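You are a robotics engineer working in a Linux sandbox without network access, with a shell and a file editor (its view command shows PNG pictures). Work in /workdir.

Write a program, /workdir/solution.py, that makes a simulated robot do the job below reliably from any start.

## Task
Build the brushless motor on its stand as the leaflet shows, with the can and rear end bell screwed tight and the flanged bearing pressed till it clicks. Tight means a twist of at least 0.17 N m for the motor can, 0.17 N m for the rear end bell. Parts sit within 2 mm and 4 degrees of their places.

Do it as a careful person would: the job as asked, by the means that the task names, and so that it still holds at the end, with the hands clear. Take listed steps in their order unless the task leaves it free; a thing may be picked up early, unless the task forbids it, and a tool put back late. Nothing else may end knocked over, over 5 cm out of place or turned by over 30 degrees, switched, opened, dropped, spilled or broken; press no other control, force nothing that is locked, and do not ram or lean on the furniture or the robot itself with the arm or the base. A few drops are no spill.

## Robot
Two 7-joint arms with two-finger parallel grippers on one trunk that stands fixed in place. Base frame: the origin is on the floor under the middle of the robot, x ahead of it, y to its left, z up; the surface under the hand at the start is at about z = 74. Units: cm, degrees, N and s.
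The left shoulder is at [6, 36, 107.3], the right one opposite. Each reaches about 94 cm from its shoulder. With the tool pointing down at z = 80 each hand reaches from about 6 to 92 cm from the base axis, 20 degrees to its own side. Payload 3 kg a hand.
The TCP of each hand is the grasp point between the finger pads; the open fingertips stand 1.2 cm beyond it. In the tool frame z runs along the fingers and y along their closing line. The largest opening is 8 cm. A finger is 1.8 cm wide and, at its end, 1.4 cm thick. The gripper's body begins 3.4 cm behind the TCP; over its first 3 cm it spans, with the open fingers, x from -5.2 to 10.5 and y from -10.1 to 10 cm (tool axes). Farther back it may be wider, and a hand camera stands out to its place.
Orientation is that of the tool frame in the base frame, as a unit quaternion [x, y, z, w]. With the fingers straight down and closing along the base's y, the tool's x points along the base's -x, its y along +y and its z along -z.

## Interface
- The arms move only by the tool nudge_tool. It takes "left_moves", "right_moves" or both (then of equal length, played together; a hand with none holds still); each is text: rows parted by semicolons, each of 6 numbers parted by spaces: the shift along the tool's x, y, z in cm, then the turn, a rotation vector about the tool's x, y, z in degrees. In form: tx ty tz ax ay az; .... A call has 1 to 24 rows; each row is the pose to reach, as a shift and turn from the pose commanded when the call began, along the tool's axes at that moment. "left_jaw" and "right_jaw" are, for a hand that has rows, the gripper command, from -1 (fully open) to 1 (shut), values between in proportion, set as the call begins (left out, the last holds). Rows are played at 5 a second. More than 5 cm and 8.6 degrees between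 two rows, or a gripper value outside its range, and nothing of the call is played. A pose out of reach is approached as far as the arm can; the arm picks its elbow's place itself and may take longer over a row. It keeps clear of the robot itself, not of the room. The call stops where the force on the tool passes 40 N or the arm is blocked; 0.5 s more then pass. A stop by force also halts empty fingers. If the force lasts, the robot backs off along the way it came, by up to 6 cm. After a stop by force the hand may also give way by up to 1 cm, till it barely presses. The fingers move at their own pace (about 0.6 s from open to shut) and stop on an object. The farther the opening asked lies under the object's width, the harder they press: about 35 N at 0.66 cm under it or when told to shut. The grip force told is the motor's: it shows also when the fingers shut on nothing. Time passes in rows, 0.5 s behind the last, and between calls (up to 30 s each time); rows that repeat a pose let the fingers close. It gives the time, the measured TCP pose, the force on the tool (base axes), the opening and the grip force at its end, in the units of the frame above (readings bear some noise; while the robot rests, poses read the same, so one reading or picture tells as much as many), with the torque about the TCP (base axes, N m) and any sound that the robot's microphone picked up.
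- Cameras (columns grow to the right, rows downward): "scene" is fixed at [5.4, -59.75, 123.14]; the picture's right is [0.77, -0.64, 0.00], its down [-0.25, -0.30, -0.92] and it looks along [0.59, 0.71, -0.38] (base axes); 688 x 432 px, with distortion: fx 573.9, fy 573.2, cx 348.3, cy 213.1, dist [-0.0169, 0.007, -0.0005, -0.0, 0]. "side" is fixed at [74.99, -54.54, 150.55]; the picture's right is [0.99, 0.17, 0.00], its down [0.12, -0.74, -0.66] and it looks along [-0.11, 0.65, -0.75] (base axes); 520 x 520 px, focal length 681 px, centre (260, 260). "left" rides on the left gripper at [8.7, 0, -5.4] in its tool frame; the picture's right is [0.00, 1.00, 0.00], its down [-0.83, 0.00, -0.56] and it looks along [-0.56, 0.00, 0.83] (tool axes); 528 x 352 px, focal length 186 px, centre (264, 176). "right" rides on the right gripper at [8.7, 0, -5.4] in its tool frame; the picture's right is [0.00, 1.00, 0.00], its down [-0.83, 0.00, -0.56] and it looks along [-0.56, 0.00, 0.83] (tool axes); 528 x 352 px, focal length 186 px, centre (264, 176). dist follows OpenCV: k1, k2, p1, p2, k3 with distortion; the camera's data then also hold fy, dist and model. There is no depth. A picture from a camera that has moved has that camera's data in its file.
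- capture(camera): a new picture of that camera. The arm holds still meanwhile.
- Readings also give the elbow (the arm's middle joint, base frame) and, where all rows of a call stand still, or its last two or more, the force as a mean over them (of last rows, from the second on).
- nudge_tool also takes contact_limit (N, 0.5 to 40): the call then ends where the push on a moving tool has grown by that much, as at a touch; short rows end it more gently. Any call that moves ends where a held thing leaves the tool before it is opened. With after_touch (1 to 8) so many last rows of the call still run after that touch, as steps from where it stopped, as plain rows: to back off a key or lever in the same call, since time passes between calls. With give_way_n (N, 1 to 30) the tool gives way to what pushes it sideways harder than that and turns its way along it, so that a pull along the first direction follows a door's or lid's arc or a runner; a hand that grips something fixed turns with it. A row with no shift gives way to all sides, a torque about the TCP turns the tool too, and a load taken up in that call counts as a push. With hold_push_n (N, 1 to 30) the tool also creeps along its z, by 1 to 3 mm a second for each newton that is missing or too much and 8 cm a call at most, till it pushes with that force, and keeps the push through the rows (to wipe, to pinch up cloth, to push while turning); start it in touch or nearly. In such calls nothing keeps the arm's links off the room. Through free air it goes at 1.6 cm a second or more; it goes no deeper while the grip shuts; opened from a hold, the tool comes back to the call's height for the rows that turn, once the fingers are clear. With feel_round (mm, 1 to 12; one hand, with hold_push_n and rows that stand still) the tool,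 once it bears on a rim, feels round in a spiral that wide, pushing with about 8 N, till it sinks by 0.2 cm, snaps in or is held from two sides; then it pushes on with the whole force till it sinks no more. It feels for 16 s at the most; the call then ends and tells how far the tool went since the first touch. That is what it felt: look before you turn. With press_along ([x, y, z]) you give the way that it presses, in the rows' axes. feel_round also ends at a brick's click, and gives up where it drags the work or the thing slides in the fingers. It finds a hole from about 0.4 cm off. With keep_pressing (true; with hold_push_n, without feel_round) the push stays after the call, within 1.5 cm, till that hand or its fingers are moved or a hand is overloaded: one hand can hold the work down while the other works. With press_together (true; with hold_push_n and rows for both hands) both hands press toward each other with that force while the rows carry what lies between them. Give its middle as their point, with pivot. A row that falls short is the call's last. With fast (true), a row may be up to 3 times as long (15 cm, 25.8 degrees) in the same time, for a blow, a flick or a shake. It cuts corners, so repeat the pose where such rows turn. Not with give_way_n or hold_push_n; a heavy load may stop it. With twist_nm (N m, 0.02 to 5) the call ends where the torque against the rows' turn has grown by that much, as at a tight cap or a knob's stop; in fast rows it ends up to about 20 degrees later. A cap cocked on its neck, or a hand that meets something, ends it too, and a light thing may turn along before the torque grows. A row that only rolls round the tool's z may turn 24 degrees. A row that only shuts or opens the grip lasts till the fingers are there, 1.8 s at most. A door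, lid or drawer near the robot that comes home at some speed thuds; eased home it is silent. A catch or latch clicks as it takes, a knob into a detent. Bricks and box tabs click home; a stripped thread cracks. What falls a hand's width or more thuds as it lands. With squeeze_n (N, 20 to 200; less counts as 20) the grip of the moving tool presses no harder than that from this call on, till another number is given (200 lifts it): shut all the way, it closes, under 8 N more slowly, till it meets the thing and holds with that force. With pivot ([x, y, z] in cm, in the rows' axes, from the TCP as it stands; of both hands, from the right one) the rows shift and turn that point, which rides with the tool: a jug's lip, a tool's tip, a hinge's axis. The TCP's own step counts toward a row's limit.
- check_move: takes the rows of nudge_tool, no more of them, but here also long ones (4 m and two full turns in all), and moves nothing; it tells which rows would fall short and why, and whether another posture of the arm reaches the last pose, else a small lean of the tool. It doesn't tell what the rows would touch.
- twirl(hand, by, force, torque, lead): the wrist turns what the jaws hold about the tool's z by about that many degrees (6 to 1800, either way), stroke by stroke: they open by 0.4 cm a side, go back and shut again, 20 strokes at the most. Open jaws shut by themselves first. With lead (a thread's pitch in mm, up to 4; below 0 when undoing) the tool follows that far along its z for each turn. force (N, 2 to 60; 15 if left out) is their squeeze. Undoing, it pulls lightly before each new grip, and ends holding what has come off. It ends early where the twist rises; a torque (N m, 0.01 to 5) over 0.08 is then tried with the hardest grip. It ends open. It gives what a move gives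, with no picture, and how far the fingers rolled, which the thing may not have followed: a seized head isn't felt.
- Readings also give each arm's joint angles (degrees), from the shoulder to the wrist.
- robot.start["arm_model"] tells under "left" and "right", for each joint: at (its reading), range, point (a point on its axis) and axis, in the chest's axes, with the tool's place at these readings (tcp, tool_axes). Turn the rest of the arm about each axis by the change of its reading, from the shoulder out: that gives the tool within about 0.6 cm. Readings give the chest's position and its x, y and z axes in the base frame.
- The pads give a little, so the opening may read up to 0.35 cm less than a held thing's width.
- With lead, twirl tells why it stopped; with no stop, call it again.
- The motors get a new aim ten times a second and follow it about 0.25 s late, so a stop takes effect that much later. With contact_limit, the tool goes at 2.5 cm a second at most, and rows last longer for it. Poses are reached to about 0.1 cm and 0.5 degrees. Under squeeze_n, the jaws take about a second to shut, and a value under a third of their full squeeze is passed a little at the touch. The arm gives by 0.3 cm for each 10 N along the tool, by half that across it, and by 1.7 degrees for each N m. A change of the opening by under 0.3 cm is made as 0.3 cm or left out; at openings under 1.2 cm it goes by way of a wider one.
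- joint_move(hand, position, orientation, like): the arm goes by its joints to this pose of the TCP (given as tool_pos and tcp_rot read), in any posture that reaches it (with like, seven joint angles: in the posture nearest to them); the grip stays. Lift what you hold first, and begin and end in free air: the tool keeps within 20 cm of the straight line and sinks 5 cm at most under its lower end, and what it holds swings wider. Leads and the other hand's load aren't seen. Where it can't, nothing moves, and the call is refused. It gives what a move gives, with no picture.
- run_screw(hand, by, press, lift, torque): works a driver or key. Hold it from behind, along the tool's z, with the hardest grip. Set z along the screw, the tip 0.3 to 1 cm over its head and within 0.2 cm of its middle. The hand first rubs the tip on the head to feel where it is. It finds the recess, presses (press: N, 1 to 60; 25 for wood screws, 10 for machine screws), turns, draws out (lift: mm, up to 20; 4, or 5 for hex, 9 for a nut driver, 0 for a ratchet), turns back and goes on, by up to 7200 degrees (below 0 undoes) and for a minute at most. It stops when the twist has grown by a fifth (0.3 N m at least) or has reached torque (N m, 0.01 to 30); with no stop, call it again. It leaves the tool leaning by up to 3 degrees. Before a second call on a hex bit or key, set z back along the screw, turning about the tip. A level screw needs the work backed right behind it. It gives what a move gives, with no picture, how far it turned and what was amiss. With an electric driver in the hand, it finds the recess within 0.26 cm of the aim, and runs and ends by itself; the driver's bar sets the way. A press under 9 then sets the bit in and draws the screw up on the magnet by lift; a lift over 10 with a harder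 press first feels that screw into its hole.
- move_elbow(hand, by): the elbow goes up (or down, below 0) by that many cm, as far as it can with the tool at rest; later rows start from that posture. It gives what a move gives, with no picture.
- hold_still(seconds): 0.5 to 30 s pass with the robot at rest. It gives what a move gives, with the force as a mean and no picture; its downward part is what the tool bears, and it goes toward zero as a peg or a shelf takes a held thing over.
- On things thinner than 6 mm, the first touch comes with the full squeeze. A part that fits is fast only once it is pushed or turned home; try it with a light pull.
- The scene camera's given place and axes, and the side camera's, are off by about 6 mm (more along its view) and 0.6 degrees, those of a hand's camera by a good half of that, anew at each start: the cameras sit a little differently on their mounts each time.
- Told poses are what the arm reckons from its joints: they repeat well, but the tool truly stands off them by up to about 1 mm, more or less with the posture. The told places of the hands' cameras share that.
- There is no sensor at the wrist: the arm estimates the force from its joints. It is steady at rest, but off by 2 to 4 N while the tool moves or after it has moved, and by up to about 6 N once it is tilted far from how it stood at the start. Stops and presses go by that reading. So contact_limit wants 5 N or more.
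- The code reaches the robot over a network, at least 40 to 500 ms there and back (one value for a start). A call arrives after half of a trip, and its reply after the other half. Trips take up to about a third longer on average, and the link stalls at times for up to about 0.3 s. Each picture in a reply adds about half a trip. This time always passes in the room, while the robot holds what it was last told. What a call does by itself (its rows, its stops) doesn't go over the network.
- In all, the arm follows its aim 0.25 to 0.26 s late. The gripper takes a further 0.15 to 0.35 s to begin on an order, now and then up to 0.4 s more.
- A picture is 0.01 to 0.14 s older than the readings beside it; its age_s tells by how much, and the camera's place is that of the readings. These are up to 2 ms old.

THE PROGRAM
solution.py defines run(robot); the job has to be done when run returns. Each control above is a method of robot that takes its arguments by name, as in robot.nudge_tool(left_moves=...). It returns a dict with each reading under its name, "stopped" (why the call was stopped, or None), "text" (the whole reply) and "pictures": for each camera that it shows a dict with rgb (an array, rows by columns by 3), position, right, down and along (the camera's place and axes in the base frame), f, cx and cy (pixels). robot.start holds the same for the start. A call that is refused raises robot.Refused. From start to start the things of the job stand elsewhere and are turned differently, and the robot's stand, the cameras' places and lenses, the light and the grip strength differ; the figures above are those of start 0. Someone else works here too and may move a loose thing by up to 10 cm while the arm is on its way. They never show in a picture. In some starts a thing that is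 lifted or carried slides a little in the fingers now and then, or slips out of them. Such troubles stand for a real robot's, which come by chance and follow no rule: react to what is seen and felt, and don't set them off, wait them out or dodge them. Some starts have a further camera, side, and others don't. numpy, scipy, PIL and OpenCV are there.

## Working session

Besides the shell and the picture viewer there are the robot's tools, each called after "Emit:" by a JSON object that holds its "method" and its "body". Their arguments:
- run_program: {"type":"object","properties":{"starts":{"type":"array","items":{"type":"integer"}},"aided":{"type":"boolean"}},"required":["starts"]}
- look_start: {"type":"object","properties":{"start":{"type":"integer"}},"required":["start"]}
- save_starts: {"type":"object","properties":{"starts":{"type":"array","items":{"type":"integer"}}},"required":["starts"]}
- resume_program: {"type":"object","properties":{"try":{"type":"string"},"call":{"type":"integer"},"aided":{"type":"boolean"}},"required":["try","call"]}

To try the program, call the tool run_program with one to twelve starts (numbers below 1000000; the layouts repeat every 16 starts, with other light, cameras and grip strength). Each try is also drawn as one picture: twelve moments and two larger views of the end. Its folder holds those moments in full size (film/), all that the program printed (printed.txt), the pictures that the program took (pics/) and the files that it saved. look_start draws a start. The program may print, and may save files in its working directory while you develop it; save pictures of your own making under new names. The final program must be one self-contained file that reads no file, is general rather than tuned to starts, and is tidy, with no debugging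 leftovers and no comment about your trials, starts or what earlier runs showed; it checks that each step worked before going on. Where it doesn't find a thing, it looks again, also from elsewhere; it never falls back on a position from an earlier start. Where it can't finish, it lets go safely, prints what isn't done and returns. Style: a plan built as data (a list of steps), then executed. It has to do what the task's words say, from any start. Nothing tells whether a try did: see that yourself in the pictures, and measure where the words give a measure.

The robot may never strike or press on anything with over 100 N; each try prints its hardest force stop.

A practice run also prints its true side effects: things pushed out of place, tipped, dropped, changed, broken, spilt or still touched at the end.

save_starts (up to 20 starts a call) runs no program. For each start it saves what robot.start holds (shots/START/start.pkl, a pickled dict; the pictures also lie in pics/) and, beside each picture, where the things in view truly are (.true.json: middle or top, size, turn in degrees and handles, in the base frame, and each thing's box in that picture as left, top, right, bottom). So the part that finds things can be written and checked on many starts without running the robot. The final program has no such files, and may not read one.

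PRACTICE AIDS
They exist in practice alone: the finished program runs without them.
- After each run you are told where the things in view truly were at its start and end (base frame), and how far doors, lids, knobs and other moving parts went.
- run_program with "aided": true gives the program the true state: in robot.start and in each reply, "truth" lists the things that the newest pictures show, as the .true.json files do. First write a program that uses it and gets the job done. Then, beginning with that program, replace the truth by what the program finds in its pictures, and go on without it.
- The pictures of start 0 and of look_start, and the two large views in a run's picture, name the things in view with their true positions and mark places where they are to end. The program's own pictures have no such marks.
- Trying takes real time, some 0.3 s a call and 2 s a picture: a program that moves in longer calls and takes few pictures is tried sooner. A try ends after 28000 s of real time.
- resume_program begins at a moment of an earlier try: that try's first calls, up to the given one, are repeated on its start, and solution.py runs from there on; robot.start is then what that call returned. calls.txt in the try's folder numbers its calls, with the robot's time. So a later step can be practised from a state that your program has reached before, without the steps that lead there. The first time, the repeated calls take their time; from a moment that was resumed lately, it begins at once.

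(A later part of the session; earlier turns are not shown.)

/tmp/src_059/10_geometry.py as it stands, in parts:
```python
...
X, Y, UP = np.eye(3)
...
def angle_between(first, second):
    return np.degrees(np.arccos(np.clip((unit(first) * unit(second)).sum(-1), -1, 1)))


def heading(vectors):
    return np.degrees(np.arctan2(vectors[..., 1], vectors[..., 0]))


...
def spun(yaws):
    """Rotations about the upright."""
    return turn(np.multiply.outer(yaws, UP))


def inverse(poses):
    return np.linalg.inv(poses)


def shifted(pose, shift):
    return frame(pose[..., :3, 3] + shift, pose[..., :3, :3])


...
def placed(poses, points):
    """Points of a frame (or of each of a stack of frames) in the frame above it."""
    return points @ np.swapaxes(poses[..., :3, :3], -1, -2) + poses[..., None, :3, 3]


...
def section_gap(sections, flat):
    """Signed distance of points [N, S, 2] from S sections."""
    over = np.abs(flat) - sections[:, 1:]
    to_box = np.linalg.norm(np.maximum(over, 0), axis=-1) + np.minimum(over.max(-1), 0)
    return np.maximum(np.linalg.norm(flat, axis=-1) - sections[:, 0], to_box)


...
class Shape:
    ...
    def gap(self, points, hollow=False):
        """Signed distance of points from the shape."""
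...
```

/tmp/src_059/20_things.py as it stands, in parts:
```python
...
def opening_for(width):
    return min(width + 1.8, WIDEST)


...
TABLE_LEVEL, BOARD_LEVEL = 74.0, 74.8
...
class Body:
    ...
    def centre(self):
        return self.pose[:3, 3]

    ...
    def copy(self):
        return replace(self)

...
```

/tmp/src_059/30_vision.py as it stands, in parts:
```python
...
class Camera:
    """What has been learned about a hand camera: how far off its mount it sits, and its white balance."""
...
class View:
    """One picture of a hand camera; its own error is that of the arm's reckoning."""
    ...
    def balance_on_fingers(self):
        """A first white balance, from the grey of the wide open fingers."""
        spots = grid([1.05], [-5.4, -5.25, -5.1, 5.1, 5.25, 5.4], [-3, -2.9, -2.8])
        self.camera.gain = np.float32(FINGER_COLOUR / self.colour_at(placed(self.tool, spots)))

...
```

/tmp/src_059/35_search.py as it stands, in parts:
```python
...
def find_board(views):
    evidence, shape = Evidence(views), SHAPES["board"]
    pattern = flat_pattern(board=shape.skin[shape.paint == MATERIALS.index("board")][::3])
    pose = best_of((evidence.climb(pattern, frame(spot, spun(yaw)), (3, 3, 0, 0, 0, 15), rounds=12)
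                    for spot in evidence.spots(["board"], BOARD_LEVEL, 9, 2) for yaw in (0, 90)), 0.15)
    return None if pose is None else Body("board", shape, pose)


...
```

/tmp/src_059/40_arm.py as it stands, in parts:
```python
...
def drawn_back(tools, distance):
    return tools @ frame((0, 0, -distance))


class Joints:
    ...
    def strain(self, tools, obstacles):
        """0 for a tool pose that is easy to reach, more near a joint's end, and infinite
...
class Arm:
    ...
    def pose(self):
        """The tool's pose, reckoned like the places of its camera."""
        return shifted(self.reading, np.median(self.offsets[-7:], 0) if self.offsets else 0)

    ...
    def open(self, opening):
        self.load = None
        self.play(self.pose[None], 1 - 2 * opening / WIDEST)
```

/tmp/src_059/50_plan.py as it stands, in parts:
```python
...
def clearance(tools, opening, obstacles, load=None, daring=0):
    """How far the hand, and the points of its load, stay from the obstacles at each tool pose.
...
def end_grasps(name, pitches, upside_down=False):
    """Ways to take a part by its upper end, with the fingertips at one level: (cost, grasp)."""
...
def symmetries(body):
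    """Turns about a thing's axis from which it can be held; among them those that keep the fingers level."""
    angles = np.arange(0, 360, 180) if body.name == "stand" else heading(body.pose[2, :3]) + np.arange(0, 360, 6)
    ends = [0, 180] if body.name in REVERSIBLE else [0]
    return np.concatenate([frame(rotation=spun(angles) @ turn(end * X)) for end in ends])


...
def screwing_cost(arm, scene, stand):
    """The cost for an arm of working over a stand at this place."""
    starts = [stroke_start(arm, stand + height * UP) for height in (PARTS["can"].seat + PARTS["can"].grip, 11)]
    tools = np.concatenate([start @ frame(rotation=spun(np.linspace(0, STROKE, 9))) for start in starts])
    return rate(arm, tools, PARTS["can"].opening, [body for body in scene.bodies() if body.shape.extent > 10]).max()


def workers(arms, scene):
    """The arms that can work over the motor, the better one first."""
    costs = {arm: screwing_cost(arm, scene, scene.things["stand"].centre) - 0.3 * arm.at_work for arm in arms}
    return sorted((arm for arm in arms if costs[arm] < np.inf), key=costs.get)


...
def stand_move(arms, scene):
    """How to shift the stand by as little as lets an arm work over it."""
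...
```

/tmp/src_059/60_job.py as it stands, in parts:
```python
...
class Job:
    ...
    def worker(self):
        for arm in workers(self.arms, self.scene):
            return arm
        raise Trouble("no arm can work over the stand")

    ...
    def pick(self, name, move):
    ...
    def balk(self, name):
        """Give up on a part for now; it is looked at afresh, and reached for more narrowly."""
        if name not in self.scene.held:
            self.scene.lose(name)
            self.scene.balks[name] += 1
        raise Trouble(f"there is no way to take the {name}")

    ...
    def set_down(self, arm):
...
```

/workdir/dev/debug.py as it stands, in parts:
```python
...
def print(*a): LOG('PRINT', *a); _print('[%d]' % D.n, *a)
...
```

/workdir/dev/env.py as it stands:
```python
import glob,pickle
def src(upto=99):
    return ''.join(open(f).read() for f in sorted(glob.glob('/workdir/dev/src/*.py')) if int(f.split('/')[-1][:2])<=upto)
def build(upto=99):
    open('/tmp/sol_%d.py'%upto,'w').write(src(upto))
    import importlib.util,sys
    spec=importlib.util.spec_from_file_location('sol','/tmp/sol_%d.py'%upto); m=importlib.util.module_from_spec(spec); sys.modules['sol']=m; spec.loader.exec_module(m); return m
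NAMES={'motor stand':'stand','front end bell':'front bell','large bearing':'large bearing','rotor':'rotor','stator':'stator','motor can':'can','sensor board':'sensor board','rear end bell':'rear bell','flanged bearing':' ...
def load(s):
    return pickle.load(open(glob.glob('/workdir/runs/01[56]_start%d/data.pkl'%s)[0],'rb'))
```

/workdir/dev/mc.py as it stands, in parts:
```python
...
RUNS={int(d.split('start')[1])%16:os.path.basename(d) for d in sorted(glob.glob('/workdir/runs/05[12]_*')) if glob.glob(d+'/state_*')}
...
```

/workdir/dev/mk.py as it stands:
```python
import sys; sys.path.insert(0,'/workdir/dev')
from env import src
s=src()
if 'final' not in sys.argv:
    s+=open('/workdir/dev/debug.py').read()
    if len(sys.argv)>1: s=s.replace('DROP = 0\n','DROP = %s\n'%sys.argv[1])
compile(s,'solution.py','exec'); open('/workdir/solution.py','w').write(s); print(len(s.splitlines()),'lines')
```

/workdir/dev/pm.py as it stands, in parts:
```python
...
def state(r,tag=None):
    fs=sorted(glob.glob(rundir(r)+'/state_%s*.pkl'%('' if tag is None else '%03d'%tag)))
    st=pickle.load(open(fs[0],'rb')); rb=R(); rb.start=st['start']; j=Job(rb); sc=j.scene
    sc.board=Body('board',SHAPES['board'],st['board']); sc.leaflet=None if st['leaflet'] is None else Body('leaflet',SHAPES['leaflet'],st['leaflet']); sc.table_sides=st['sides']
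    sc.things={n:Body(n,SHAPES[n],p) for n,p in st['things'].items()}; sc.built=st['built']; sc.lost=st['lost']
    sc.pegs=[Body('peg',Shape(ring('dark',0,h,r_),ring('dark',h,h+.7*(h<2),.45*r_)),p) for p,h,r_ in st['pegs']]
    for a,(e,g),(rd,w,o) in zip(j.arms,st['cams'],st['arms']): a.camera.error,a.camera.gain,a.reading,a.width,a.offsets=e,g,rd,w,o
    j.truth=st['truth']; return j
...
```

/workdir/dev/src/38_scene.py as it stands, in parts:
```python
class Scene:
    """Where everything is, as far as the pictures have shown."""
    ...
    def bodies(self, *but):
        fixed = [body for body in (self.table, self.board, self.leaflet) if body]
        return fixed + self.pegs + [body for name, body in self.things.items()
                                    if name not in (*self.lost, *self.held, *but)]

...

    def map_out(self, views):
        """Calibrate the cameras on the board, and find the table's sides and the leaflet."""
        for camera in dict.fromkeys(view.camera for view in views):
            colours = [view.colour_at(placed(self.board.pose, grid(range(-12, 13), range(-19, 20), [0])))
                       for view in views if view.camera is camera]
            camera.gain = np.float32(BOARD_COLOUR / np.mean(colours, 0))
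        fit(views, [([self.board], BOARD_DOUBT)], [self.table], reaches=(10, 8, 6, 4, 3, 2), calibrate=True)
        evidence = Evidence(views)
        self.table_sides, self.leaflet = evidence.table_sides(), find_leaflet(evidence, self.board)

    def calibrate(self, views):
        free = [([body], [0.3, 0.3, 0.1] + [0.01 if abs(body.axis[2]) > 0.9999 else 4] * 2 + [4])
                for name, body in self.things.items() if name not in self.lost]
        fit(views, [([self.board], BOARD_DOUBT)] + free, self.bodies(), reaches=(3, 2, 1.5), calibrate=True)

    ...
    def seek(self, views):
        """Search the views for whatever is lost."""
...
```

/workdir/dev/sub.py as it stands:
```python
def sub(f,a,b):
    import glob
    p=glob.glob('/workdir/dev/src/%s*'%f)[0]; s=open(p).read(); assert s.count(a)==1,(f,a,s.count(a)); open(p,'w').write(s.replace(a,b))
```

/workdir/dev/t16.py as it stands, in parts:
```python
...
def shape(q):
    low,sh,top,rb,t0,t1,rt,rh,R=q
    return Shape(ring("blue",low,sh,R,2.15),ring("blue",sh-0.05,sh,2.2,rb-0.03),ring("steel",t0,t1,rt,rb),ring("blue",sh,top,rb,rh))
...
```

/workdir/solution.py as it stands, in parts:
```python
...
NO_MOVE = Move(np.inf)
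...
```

View /workdir/runs/059_start103/film/00_0s.png

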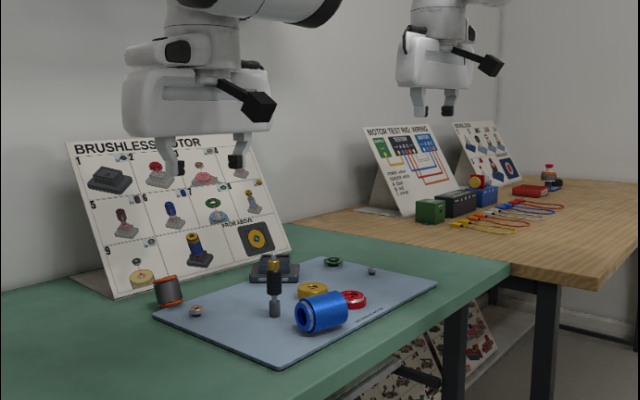

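```bash
cd /workdir/dev; cat > t7.py <<'E'
from pm import *
def parts(j):
    sc=j.scene; stand=sc.things['stand']; arms=j.arms
    shifts = np.concatenate([d * spun(np.arange(0, 360, 30))[:, :, 0] for d in (3, 4.4, 8)])
    goals = shifted(stand.pose, shifts)
    others = [b for b in sc.bodies("stand") if b not in (sc.table, sc.board)]
    out=[]
    for s,g in zip(shifts,goals):
        room=min(b.gap(placed(g, stand.shape.hull)).min() for b in others); on=sc.board.gap(g[None, :3, 3] * (1, 1, 0) + (BOARD_LEVEL - 1.5) * UP)[0]
        if room>0 and on<-1.0:
            c=min(screwing_cost(a, sc, g[:3, 3]) for a in arms)
            if c<np.inf: out.append('%s r%.1f on%.1f c%.1f'%(s[:2].round(1),room,on,c))
    tools=np.concatenate([stand.pose@symmetries(stand)@g for _,g in end_grasps('stand',(0,15,30))])
    op=opening_for(4.95); obs=sc.bodies()
    room=np.array([clearance(drawn_back(tools,b),op,obs) for b in (0,.4,.9,2.4,6)])
    reach=np.array([a.joints.strain(tools,obs)+a.joints.strain(drawn_back(tools,6),obs) for a in arms]).min(0)
    ok=np.isfinite(reach)
    return out, sorted(room.min(0)[ok].round(2))[::-1][:6], sorted(room[[0,3,4]].min(0)[ok].round(2))[::-1][:6], ok.sum()
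if __name__=='__main__':
  for r in ('036_start7','039_start39','047_start55','051_start71','060_start103'):
    try: j=state(r)
    except Exception as e: print(r,e); continue
    sc=j.scene; st=sc.things['stand']
    print(r,'stand',st.centre,'%.1f'%heading(st.pose[:3,0]),'tilt %.1f'%angle_between(st.axis,UP),'leaflet',sc.leaflet.centre,'%.1f'%heading(sc.leaflet.pose[:3,1]),'cost here',[screwing_cost(a,sc,st.centre) for a in j.arms])
    o,n,old,k=parts(j); print('   goals',o); print('   rooms new',np.array(n),'old',np.array(old),'reachable',k)
    m=stand_move(j.arms,sc); print('   move',m.cost,m and m.goal[:3,3])
E
python t7.py; sed -n 1,30p ../runs/060_start103/log.txt | cut -c1-150 | tail -16
```

```text
036_start7 stand [80.28 -6.09 76.66] 40.0 tilt 0.0 leaflet [92.52 -1.63 74.  ] 86.7 cost here [np.float64(inf), np.float64(inf)]
   goals ['[-2.6  1.5] r2.5 on-1.4 c0.4', '[-3.  0.] r3.0 on-1.4 c0.2', '[-2.6 -1.5] r3.6 on-1.4 c0.2', '[-1.5 -2.6] r2.7 on-1.4 c0.3', '[-0. -3.] r3.0 on-1.4 c0.7', '[-3.8  2.2] r1.1 on-1.4 c0.2', '[-4.4  0. ] r2.0 on-1.4 c0.1', '[-3.8 -2.2] r3.0 on-1.4 c0.0', '[-2.2 -3.8] r1.4 on-1.4 c0.1', '[-0.  -4.4] r1.9 on-1.4 c0.5', '[-4.   6.9] r1.6 on-1.4 c0.5', '[-6.9 -4. ] r2.7 on-1.4 c0.0']
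   rooms new [0.86 0.85 0.74 0.73 0.62 0.61] old [0.86 0.85 0.74 0.73 0.62 0.61] reachable 6
   move 1.4606286686022805 [76.47 -8.29 76.66]
039_start39 stand [80.23 -6.3  76.69] 39.6 tilt 0.0 leaflet [92.6  -1.91 74.  ] 86.4 cost here [np.float64(inf), np.float64(inf)]
   goals ['[-2.6  1.5] r2.4 on-1.5 c0.4', '[-3.  0.] r3.0 on-1.5 c0.2', '[-2.6 -1.5] r3.6 on-1.5 c0.2', '[-1.5 -2.6] r2.7 on-1.5 c0.3', '[-0. -3.] r3.0 on-1.5 c0.7', '[-3.8  2.2] r1.0 on-1.5 c0.2', '[-4.4  0. ] r2.0 on-1.5 c0.1', '[-3.8 -2.2] r3.0 on-1.5 c0.0', '[-2.2 -3.8] r1.4 on-1.5 c0.1', '[-0.  -4.4] r1.9 on-1.5 c0.5', '[-4.   6.9] r1.6 on-1.5 c0.6', '[-6.9 -4. ] r2.7 on-1.5 c0.0']
   rooms new [0.86 0.85 0.74 0.73 0.62 0.61] old [0.86 0.85 0.74 0.73 0.62 0.61] reachable 6
   move 1.4509836761596224 [76.42 -8.5  76.69]
047_start55 stand [80.18 -6.32 76.68] 39.5 tilt 0.0 leaflet [92.39 -2.01 74.  ] 86.4 cost here [np.float64(inf), np.float64(inf)]
   goals ['[-2.6  1.5] r2.4 on-1.4 c0.4', '[-3.  0.] r3.0 on-1.4 c0.2', '[-2.6 -1.5] r3.6 on-1.4 c0.2', '[-1.5 -2.6] r2.7 on-1.4 c0.3', '[-0. -3.] r3.0 on-1.4 c0.6', '[-3.8  2.2] r1.0 on-1.4 c0.2', '[-4.4  0. ] r2.0 on-1.4 c0.0', '[-3.8 -2.2] r2.9 on-1.4 c0.0', '[-2.2 -3.8] r1.4 on-1.4 c0.1', '[-0.  -4.4] r1.9 on-1.4 c0.5', '[-4.   6.9] r1.5 on-1.4 c0.6', '[-6.9 -4. ] r2.6 on-1.4 c0.0']
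   rooms new [0.86 0.85 0.74 0.73 0.62 0.61] old [0.86 0.85 0.74 0.73 0.62 0.61] reachable 6
   move 1.4495454159163046 [76.37 -8.52 76.68]
051_start71 stand [80.19 -6.2  76.71] 39.8 tilt 0.0 leaflet [92.48 -2.16 74.  ] 86.4 cost here [np.float64(inf), np.float64(inf)]
   goals ['[-2.6  1.5] r2.4 on-1.4 c0.4', '[-3.  0.] r3.0 on-1.4 c0.2', '[-2.6 -1.5] r3.6 on-1.4 c0.2', '[-1.5 -2.6] r2.7 on-1.5 c0.3', '[-0. -3.] r3.0 on-1.5 c0.6', '[-3.8  2.2] r1.0 on-1.4 c0.2', '[-4.4  0. ] r2.0 on-1.4 c0.1', '[-3.8 -2.2] r3.0 on-1.4 c0.0', '[-2.2 -3.8] r1.4 on-1.5 c0.1', '[-0.  -4.4] r1.9 on-1.5 c0.5', '[-4.   6.9] r1.6 on-1.4 c0.5', '[-6.9 -4. ] r2.7 on-1.4 c0.0']
   rooms new [0.86 0.85 0.74 0.73 0.62 0.61] old [0.86 0.85 0.74 0.73 0.62 0.61] reachable 6
   move 1.4489922070187704 [76.38 -8.4  76.71]
060_start103 stand [80.12 -6.18 76.64] 39.7 tilt 0.0 leaflet [92.38 -1.97 74.  ] 86.5 cost here [np.float64(inf), np.float64(inf)]
   goals ['[-2.6  1.5] r2.4 on-1.4 c0.4', '[-3.  0.] r3.0 on-1.4 c0.2', '[-2.6 -1.5] r3.6 on-1.4 c0.2', '[-1.5 -2.6] r2.7 on-1.4 c0.3', '[-0. -3.] r3.0 on-1.4 c0.6', '[-2.2  3.8] r2.3 on-1.4 c0.9', '[-3.8  2.2] r1.0 on-1.4 c0.2', '[-4.4  0. ] r2.0 on-1.4 c0.0', '[-3.8 -2.2] r3.0 on-1.4 c0.0', '[-2.2 -3.8] r1.4 on-1.4 c0.1', '[-0.  -4.4] r1.9 on-1.4 c0.5', '[-4.   6.9] r1.6 on-1.4 c0.5', '[-6.9 -4. ] r2.7 on-1.4 c0.0']
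   rooms new [0.86 0.85 0.74 0.73 0.62 0.61] old [0.86 0.85 0.74 0.73 0.62 0.61] reachable 6
   move 1.5839416324329116 [76.31 -3.98 76.64]
21   . l rows 13 {'left_jaw': -1.0} [71.98, 7.08, 92.08] f [-0.7, 0.4, -0.4] mz 0.05 w 8.01 t 47.7 J [18, 39, 7, 84, -5, 57, 31] 
22   . l rows 12 {'left_jaw': -1.0} [72.03, 4.3, 91.99] f [0.7, 0.4, 1.9] mz 0.14 w 8.01 t 50.8 J [29, 42, -4, 79, 3, 59, 94] 
23 seek: lost set()
23     can est [58.12  6.92 77.32] tilt 90.3 ERR [-0.18  0.02  0.02] true tilt 90
23     front bell est [60.47 -3.69 75.6 ] tilt 0.0 ERR [-0.13  0.01 -0.  ] true tilt 0
23     rear bell est [67.49 -2.3  75.73] tilt 0.0 ERR [-0.11 -0.    0.03] true tilt 0
23     stator est [83.95 14.82 76.84] tilt 18.5 ERR [-0.15  0.02 -0.06] true tilt 19
23     stand est [80.12 -6.18 76.64] tilt 0.0 ERR [-0.08  0.02 -0.06] true tilt 0
23     rotor est [66.58  7.7  79.79] tilt 0.0 ERR [-0.12 -0.   -0.01] true tilt 0
23     sensor board est [ 76.11 -18.8   75.9 ] tilt 0.0 ERR [-0.09 -0.    0.  ] true tilt 0
23     large bearing est [76.08 15.22 75.7 ] tilt 0.0 ERR [-0.12  0.02  0.  ] true tilt 0
23     flanged bearing est [ 66.59 -18.8   75.67] tilt 0.0 ERR [-0.11  0.   -0.03] true tilt 0
23 ===== make_room cpu 26
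23 PICK stand right pitch 15 lean 15 to [76.31 -3.98 76.64] False
24   . l rows 21 {'left_jaw': -1.0} [40.07, 40.14, 104.03] f [1.1, -1.5, 0.0] mz 0.18 w 8.01 t 81.3 J [11, -37, -18, 157, -12, 60, 3] 
25   . joint_move [39.97, 39.98, 104.0] [-3, -36, -4, 157, -3, 58, -4] None
```

```bash
cd /workdir/dev; grep -n "def find_leaflet" -A42 src/35_search.py; cat ../runs/059_start103/calls.txt | tr '\n' ';' | cut -c1-700; ls ../runs/059_start103/pics | tr '\n' ' '
```

```text
146:def find_leaflet(evidence, board):
147-    """The leaflet is paper that leans back from a strip of bare table beyond the board."""
148-    lean = frame(rotation=turn(LEAFLET_LEAN * Y))
149-    pattern = flat_pattern(
150-        paper=placed(lean, grid([0], np.arange(-20.5, 21), [0.5, 1.5, 3])),
151-        table=np.r_[grid([-0.5, -1.5], np.arange(-22.5, 23), [0]), grid([0.5, 1.5, 3], [-23, -22, 22, 23], [0])])
152-    guesses = board.centre * (1, 1, 0) + grid([18, 24], [-12, 0, 12], [TABLE_LEVEL])
153-    pose = best_of((evidence.climb(pattern, frame(guess), (3, 6, 0, 0, 0, 4), 0, 90, 10) for guess in guesses), 0.2)
154-    return None if pose is None else Body("leaflet", SHAPES["leaflet"], pose @ lean)
155-
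156-
157-def resting_poses(name):
158-    """Ways in which a thing can rest: its rotations, and the height of its middle."""
159-    shape = SHAPES[name]
160-    ways = [(spun(np.arange(0, 180, 15) if name in KEYED else [0]), 0.2 - shape.bottom)]
161-    if name not in ("stand", "sensor board"):
162-        ways.append((spun(np.arange(0, 360, 20)) @ turn(90 * Y), shape.radius - 0.3))
163-    if name in BEARINGS:
164-        ways.append((spun([0]), PEGS[name][0] - shape.bottom))
165-    return ways
166-
167-
168-def guises(name, pose):
169-    """A pose, and those that its edges tell from it better than its colours do."""
170-    ends = [0] if name in ("stand", "flanged bearing", *REVERSIBLE) else [0, 180]
171-    spins = [0, 45, 90, 135] if name in KEYED else [0]
172-    return [pose] + [pose @ frame(rotation=turn(end * X) @ spun(spin)) for end in ends for spin in spins if end or spin]
173-
174-
175-def refine(views, body, others, doubt=0.3, reaches=(4, 3, 2, 1.5)):
176-    """Fit a resting body to the pictures.  One that is nearly upright is taken to be so,
177-    and one that is nearly level with the table, the board or a peg to stand on it."""
178-    fit(views, [([body], [doubt] * 3 + [8] * 3)], others, reaches=reaches)
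179-    upright = UP * np.sign(body.axis[2])
180-    vague = 15 if body.name == "stand" else 20 / body.shape.extent ** 2 * (body.foot < BOARD_LEVEL + 1.5) + 3
181-    if angle_between(body.axis, upright) < vague:
182-        body.pose = frame(body.centre, turn(swing(body.axis, upright)) @ body.pose[:3, :3])
183-        levels = np.array([TABLE_LEVEL, BOARD_LEVEL, BOARD_LEVEL + PEGS.get(body.name, (0,))[0]])
184-        drop = min(body.foot - levels, key=abs)
185-        standing = abs(drop) < 0.4
186-        body.pose = shifted(body.pose, -drop * standing * UP)
187-        fit(views, [([body], [0.3, 0.3, 0.025 if standing else 0.2, 0.01, 0.01, 4])], others, reaches=(3, 2, 1.5))
188-
1 3.0 s nudge_tool;2 5.7 s nudge_tool;3 8.6 s nudge_tool;4 8.9 s capture;5 11.9 s nudge_tool;6 14.9 s nudge_tool;7 15.1 s capture;8 18.2 s nudge_tool;9 18.4 s capture;10 22.4 s nudge_tool;11 22.6 s capture;12 26.2 s nudge_tool;13 29.2 s nudge_tool;14 29.4 s capture;15 34.1 s nudge_tool;16 35.6 s joint_move;17 39.9 s nudge_tool;18 40.1 s capture;19 44.2 s nudge_tool;20 44.4 s capture;21 48.0 s nudge_tool;22 51.1 s nudge_tool;23 51.3 s capture;24 86.2 s nudge_tool;25 87.5 s joint_move;
000_left.json 000_left.png 000_right.json 000_right.png 000_scene.json 000_scene.png 000_side.json 000_side.png 005_left.json 005_left.png 009_right.json 009_right.png 012_right.json 012_right.png 014_right.json 014_right.png 018_right.json 018_right.png 024_left.json 024_left.png 026_left.json 026_left.png 030_left.json 030_left.png 
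```

```bash
cd /workdir/dev; cat ../runs/059_start103/pics/005_left.json | tr -d ' \n' | cut -c1-500; echo; grep -n "class View" -A32 src/30_vision.py; grep -n "BOARD_DOUBT =" src/*.py; grep -n "board\.\(gap\|centre\|pose\)" src/*.py
```

```text
{"position":[43.56,14.85,111.87],"right":[-0.003,1.0,0.0028],"down":[0.9689,0.0022,0.2471],"along":[0.2471,0.0034,-0.9689],"f":186.3,"cx":264.0,"cy":176.0,"age_s":0.037}

47:class View:
48-    """One picture of a hand camera; its own error is that of the arm's reckoning."""
49-    doubt = (0.025, 0.025, 0.025, 0.04, 0.04, 0.04)
50-
51-    def __init__(self, picture, camera, opening, load=None):
52-        self.camera, self.rgb = camera, picture["rgb"]
53-        self.told = camera_pose(picture)
54-        self.tool = self.told @ inverse(MOUNT)
55-        self.focal, self.middle = picture["f"], np.array([picture["cx"], picture["cy"]]) - 0.5
56-        self.size = np.array(self.rgb.shape[1::-1])
57-        self.pads, self.fingers = (Body("hand", shape, self.tool) for shape in finger_shapes(opening))
58-        self.load = load and load.copy()
59-        self.hand = [self.pads, self.fingers] + ([self.load] if load else [])
60-        self.error = np.zeros(6)
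61-        self.update()
62-
63-    def update(self):
64-        """Take in what has been learned about the camera's place."""
65-        truly = twisted(self.told, self.error)
66-        self.pads.pose = self.fingers.pose = truly @ inverse(MOUNT)
67-        self.pose = twisted(truly, self.camera.error)
68-        self.eye = self.pose[:3, 3]
69-
70-    def project(self, points):
71-        local = (points - self.eye) @ self.pose[:3, :3]
72-        depth = local[..., 2]
73-        return self.middle + self.focal * local[..., :2] / np.maximum(depth, 0.1)[..., None], depth
74-
75-    def rays(self, pixels):
76-        return np.c_[(pixels - self.middle) / self.focal, np.ones(len(pixels))] @ self.pose[:3, :3].T
77-
78-    def ground(self, pixels, height):
79-        rays = self.rays(pixels)
src/30_vision.py:6:BOARD_DOUBT = (1, 1, 0.05, 0.05, 0.05, 3)
src/35_search.py:152:    guesses = board.centre * (1, 1, 0) + grid([18, 24], [-12, 0, 12], [TABLE_LEVEL])
src/38_scene.py:31:            colours = [view.colour_at(placed(self.board.pose, grid(range(-12, 13), range(-19, 20), [0])))
src/50_plan.py:218:    spots = placed(scene.board.pose, grid(np.linspace(-10, 10, 6), np.linspace(-17, 17, 9), [0]))
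src/50_plan.py:298:                      and scene.board.gap(goal[None, :3, 3] * (1, 1, 0) + (BOARD_LEVEL - 1.5) * UP)[0] < -1.4
src/60_job.py:72:                place = self.scene.board.centre[:2] + (ahead, aside * arm.side)
```

```bash
cd /workdir/dev; cat > t103.py <<'E'
from pm import *
import json
j=state('060_start103'); sc=j.scene=Scene()
cams={a.name:Camera() for a in j.arms}; views=[]
for f in sorted(glob.glob('/workdir/runs/059_start103/pics/*.png')):
    n,c=os.path.basename(f)[:-4].split('_')
    if n=='000': continue
    d=json.load(open(f[:-3]+'json')); d['rgb']=cv2.imread(f)[:,:,::-1].copy()
    views.append(View(d,cams[c],8.0))
for v in views[:2]: v.balance_on_fingers()
sc.board=find_board(views[:2]); sc.map_out(views); sc.seek(views); sc.calibrate(views)
print(sc.lost,'board',sc.board.centre.round(3),'stand',sc.things['stand'].centre)
print('on-board value',sc.board.gap(np.array([[76.4,-8.3,BOARD_LEVEL-1.5]])), 'move', stand_move(j.arms,sc).cost)
zs=[]
for d in glob.glob('/workdir/runs/0[45]*'):
    fs=sorted(glob.glob(d+'/state_*.pkl'))
    if fs:
        b=pickle.load(open(fs[0],'rb'))['board']
        if b is not None: zs.append(b[2,3])
print(len(zs),np.percentile(zs,[0,10,50,90,100]).round(3))
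E
python t103.py
```

```text
set() board [68.57 -1.8  74.72] stand [80.12 -6.18 76.64]
on-board value [-1.39] move inf
59 [74.72 74.73 74.76 74.81 74.83]
```

```bash
cd /workdir/dev; python - <<'E'
from sub import sub
sub('38','''    def map_out(self, views):''','''    def inset(self, point):
        """How far in from the board's edge a point lies, seen from above."""
        flat = placed(inverse(self.board.pose), point[None])[:, None, :2]
        return -section_gap(np.array([self.board.shape.solids[0].outer]), flat).item()

    def map_out(self, views):''')
sub('50','''                      and scene.board.gap(goal[None, :3, 3] * (1, 1, 0) + (BOARD_LEVEL - 1.5) * UP)[0] < -1.4
                      else np.inf for goal in goals])''','''                      and scene.inset(goal[:3, 3]) > 1.4 else np.inf for goal in goals])''')
E
python t103.py | tail -2
cd ../runs; grep -h "is not where it was" 0[345]*/printed.txt | sed 's/.*Trouble: the //' | sort | uniq -c
cd ../dev; cat > t8.py <<'E'
from mc import *
RUNS[4]=os.path.basename([d for d in sorted(glob.glob('/workdir/runs/0[345]*')) if int(d.split('start')[1])%16==4 and glob.glob(d+'/state_*')][-1])
for L in sorted(RUNS):
    j=state(RUNS[L]); sc=j.scene; st=sc.things['stand']
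    here=min(screwing_cost(a,sc,st.centre) for a in j.arms); c=st.centre; s=''
    if here>1:
        m=stand_move(j.arms,sc); s='shift %s'%(m.goal[:3,3]-c if m else None); c=m.goal[:3,3] if m else c
    worst=[max(min(screwing_cost(a,sc,c+r*d) for a in j.arms) for d in spun(np.arange(0,360,45))[:,:,0]) for r in (0.5,1.0,2.0)]
    print(L,c,'here %.2f'%here,s,'worst within .5/1/2 cm',np.array(worst),flush=True)
E
python t8.py
```

```text
on-board value [-1.39] move 1.4476007529958526
59 [74.72 74.73 74.76 74.81 74.83]
      2 flanged bearing is not where it was
      5 front bell is not where it was
      4 large bearing is not where it was
      5 rear bell is not where it was
      3 stand is not where it was
      6 stator is not where it was
0 [48.19 -5.68 76.73] here 0.00  worst within .5/1/2 cm [0. 0. 0.]
1 [58.05  0.56 76.75] here 0.00  worst within .5/1/2 cm [0. 0. 0.]
2 [64.11  1.4  76.71] here 0.00  worst within .5/1/2 cm [0. 0. 0.]
3 [59.53 -8.03 76.73] here 0.00  worst within .5/1/2 cm [0. 0. 0.]
4 [50.26 -9.   76.71] here 0.00  worst within .5/1/2 cm [0. 0. 0.]
5 [75.65  7.37 76.69] here 0.02  worst within .5/1/2 cm [0.05 0.08 0.2 ]
6 [66.61 -1.27 76.76] here 0.00  worst within .5/1/2 cm [0. 0. 0.]
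7 [76.38 -8.4  76.71] here inf shift [-3.81 -2.2   0.  ] worst within .5/1/2 cm [0.06 0.11 0.24]
8 [55.36 -4.15 76.77] here 0.00  worst within .5/1/2 cm [0. 0. 0.]
9 [46.64 -5.81 76.66] here 0.00  worst within .5/1/2 cm [0.   0.   0.01]
10 [73.21  5.03 76.69] here 0.00  worst within .5/1/2 cm [0.   0.01 0.06]
11 [67.25 -3.21 76.72] here 0.00  worst within .5/1/2 cm [0. 0. 0.]
12 [78.83 11.62 76.72] here 0.14  worst within .5/1/2 cm [0.21 0.3  0.58]
13 [58.32 31.46 76.76] here 0.03  worst within .5/1/2 cm [0.04 0.04 0.05]
14 [52.91 16.   76.75] here 0.00  worst within .5/1/2 cm [0. 0. 0.]
15 [59.42 -1.76 76.73] here 0.00  worst within .5/1/2 cm [0. 0. 0.]
```

```bash
cd /workdir/runs; grep -l "stand is not where" 0[345]*/printed.txt; for f in $(grep -l "stand is not where" 0[345]*/printed.txt); do d=$(dirname $f); grep -B3 "stand is not where" $d/log.txt | cut -c1-150 | head -8; done; cd ../dev; python - <<'E'
from sub import sub
sub('60','''        stand = self.scene.things["stand"]
        if min(screwing_cost(arm, self.scene, stand.centre) for arm in self.arms) > 1:
            move = stand_move(self.arms, self.scene)
            if move:
                self.pick("stand", move)
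                self.set_down(move.arm)
        self.worker()
''','''        stand = self.scene.things["stand"]
        if min(screwing_cost(arm, self.scene, stand.centre) for arm in self.arms) > 1:
            move = stand_move(self.arms, self.scene)
            if move:
                self.pick("stand", move)
                self.set_down(move.arm)
        if not workers(self.arms, self.scene):
            self.balk("stand")
''')
E
grep -n "def make_room" -A14 src/60_job.py
```

```text
037_start1/printed.txt
047_start35/printed.txt
249   . r rows 6 {'contact_limit': 6} [57.81, 0.93, 89.4] f [1.2, -0.5, -2.2] mz -0.03 w 4.91 t 490.7 J [23, 36, 15, 92, -7, 68, 14] 
250 motor False sensor board est [57.94  1.04 85.49] tilt 0.0 ERR [ 0.14  0.14 -0.11] true tilt 6 ['0.32/87', '0.01/14', '0.00/0', '0.00/0', '0.00/0',
250 LOST stand
250 PRINT Trouble: the stand is not where it was
--
271   . r rows 7 {'contact_limit': 6} [57.73, 0.84, 89.43] f [1.1, -1.0, -3.2] mz -0.13 w 4.91 t 541.3 J [21, 36, 17, 93, -8, 68, 14] 
272 motor False sensor board est [57.91  1.   85.52] tilt 0.0 ERR [ 0.11  0.1  -0.08] true tilt 6 ['0.33/86', '0.10/15', '0.00/0', '0.00/0', '0.00/0',
272 LOST stand
299   . r rows 17 {} [59.38, -8.15, 92.54] f [-2.3, -0.9, -0.3] mz 0.22 w 4.9 t 529.2 J [9, 19, 24, 120, -56, 44, -72] 
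300 motor False sensor board est [59.5  -8.04 85.45] tilt 0.0 ['0.69/44', '0.00/1', '0.00/0', '0.00/0', '0.00/0', '0.52/47', '0.40/20']
300 LOST stand
300 PRINT Trouble: the stand is not where it was
207:    def make_room(self):
208-        """See to it that an arm can work over the stand."""
209-        self.locate("stand")
210-        stand = self.scene.things["stand"]
211-        if min(screwing_cost(arm, self.scene, stand.centre) for arm in self.arms) > 1:
212-            move = stand_move(self.arms, self.scene)
213-            if move:
214-                self.pick("stand", move)
215-                self.set_down(move.arm)
216-        if not workers(self.arms, self.scene):
217-            self.balk("stand")
218-
219-    def fetch(self, name):
220-        """Get a part into a hand that can put it in, by way of a better place if need be."""
221-        for dearest in (3.5, *[FAR] * 5):
```

```bash
cd /workdir/dev; python mk.py; cat >> ../solution.py <<'E'

_stand_move = stand_move
def stand_move(arms, scene):
    return _stand_move(arms, scene) if scene.balks['stand'] else NO_MOVE
PLAN = PLAN[:4]
E
```

```text
2145 lines
```

Emit:
{"method": "run_program", "body": {"starts": [7], "aided": true}}

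```text
start 7: the program ran to its end; ended at 244 s after 98 calls; force stops 0; side effects: none; picture: runs/061_start7/film.png
truly, at the start (base frame, cm): motor stand middle [80.2, -6.2, 76.7], turned -140.0 degrees; front end bell middle [60.6, -3.7, 75.6], turned 180.0 degrees; large bearing middle [76.2, 15.2, 75.7], turned -90.0 degrees; rotor middle [66.7, 7.7, 79.8], turned -90.0 degrees; stator middle [84.1, 14.8, 76.9], turned 100.0 degrees; sensor board middle [76.2, -18.8, 75.9], turned -90.0 degrees; motor can middle [58.3, 6.9, 77.3], turned -16.0 degrees; rear end bell middle [67.6, -2.3, 75.7], turned 174.0 degrees; flanged bearing middle [66.7, -18.8, 75.7], turned -90.0 degrees; blue parts board middle [68.7, -1.8, 75.6], turned -90.0 degrees
truly, at the end (base frame, cm): motor stand middle [76.3, -8.4, 76.7], turned -140.0 degrees; front end bell middle [76.3, -8.4, 78.8], turned -140.0 degrees; large bearing middle [76.2, -8.3, 79.5], turned -59.0 degrees; rotor middle [66.7, 7.7, 79.8], turned -90.0 degrees; stator middle [84.1, 14.8, 76.9], turned 100.0 degrees; sensor board middle [76.2, -18.8, 75.9], turned -90.0 degrees; motor can middle [58.3, 6.9, 77.3], turned -16.0 degrees; rear end bell middle [67.6, -2.3, 75.7], turned 174.0 degrees; flanged bearing middle [66.7, -18.8, 75.7], turned -90.0 degrees; blue parts board middle [68.7, -1.8, 75.6], turned -90.0 degrees; motor leaflet middle [102.2, -2.6, 87.3], turned -93.0 degrees
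[23] Trouble: there is no way to take the stand
[98] The motor is built.
```

```bash
cd /workdir/dev; python mk.py final; cp ../solution.py /tmp/solution_final_062.py; cp -r src /tmp/src_062; diff /tmp/solution_final_059.py ../solution.py
```

```text
2045 lines
927a928,932
>     def inset(self, point):
>         """How far in from the board's edge a point lies, seen from above."""
>         flat = placed(inverse(self.board.pose), point[None])[:, None, :2]
>         return -section_gap(np.array([self.board.shape.solids[0].outer]), flat).item()
> 
1608,1609c1613
<                       and scene.board.gap(goal[None, :3, 3] * (1, 1, 0) + (BOARD_LEVEL - 1.5) * UP)[0] < -1.4
<                       else np.inf for goal in goals])
---
>                       and scene.inset(goal[:3, 3]) > 1.4 else np.inf for goal in goals])
1827c1831,1832
<         self.worker()
---
>         if not workers(self.arms, self.scene):
>             self.balk("stand")
```

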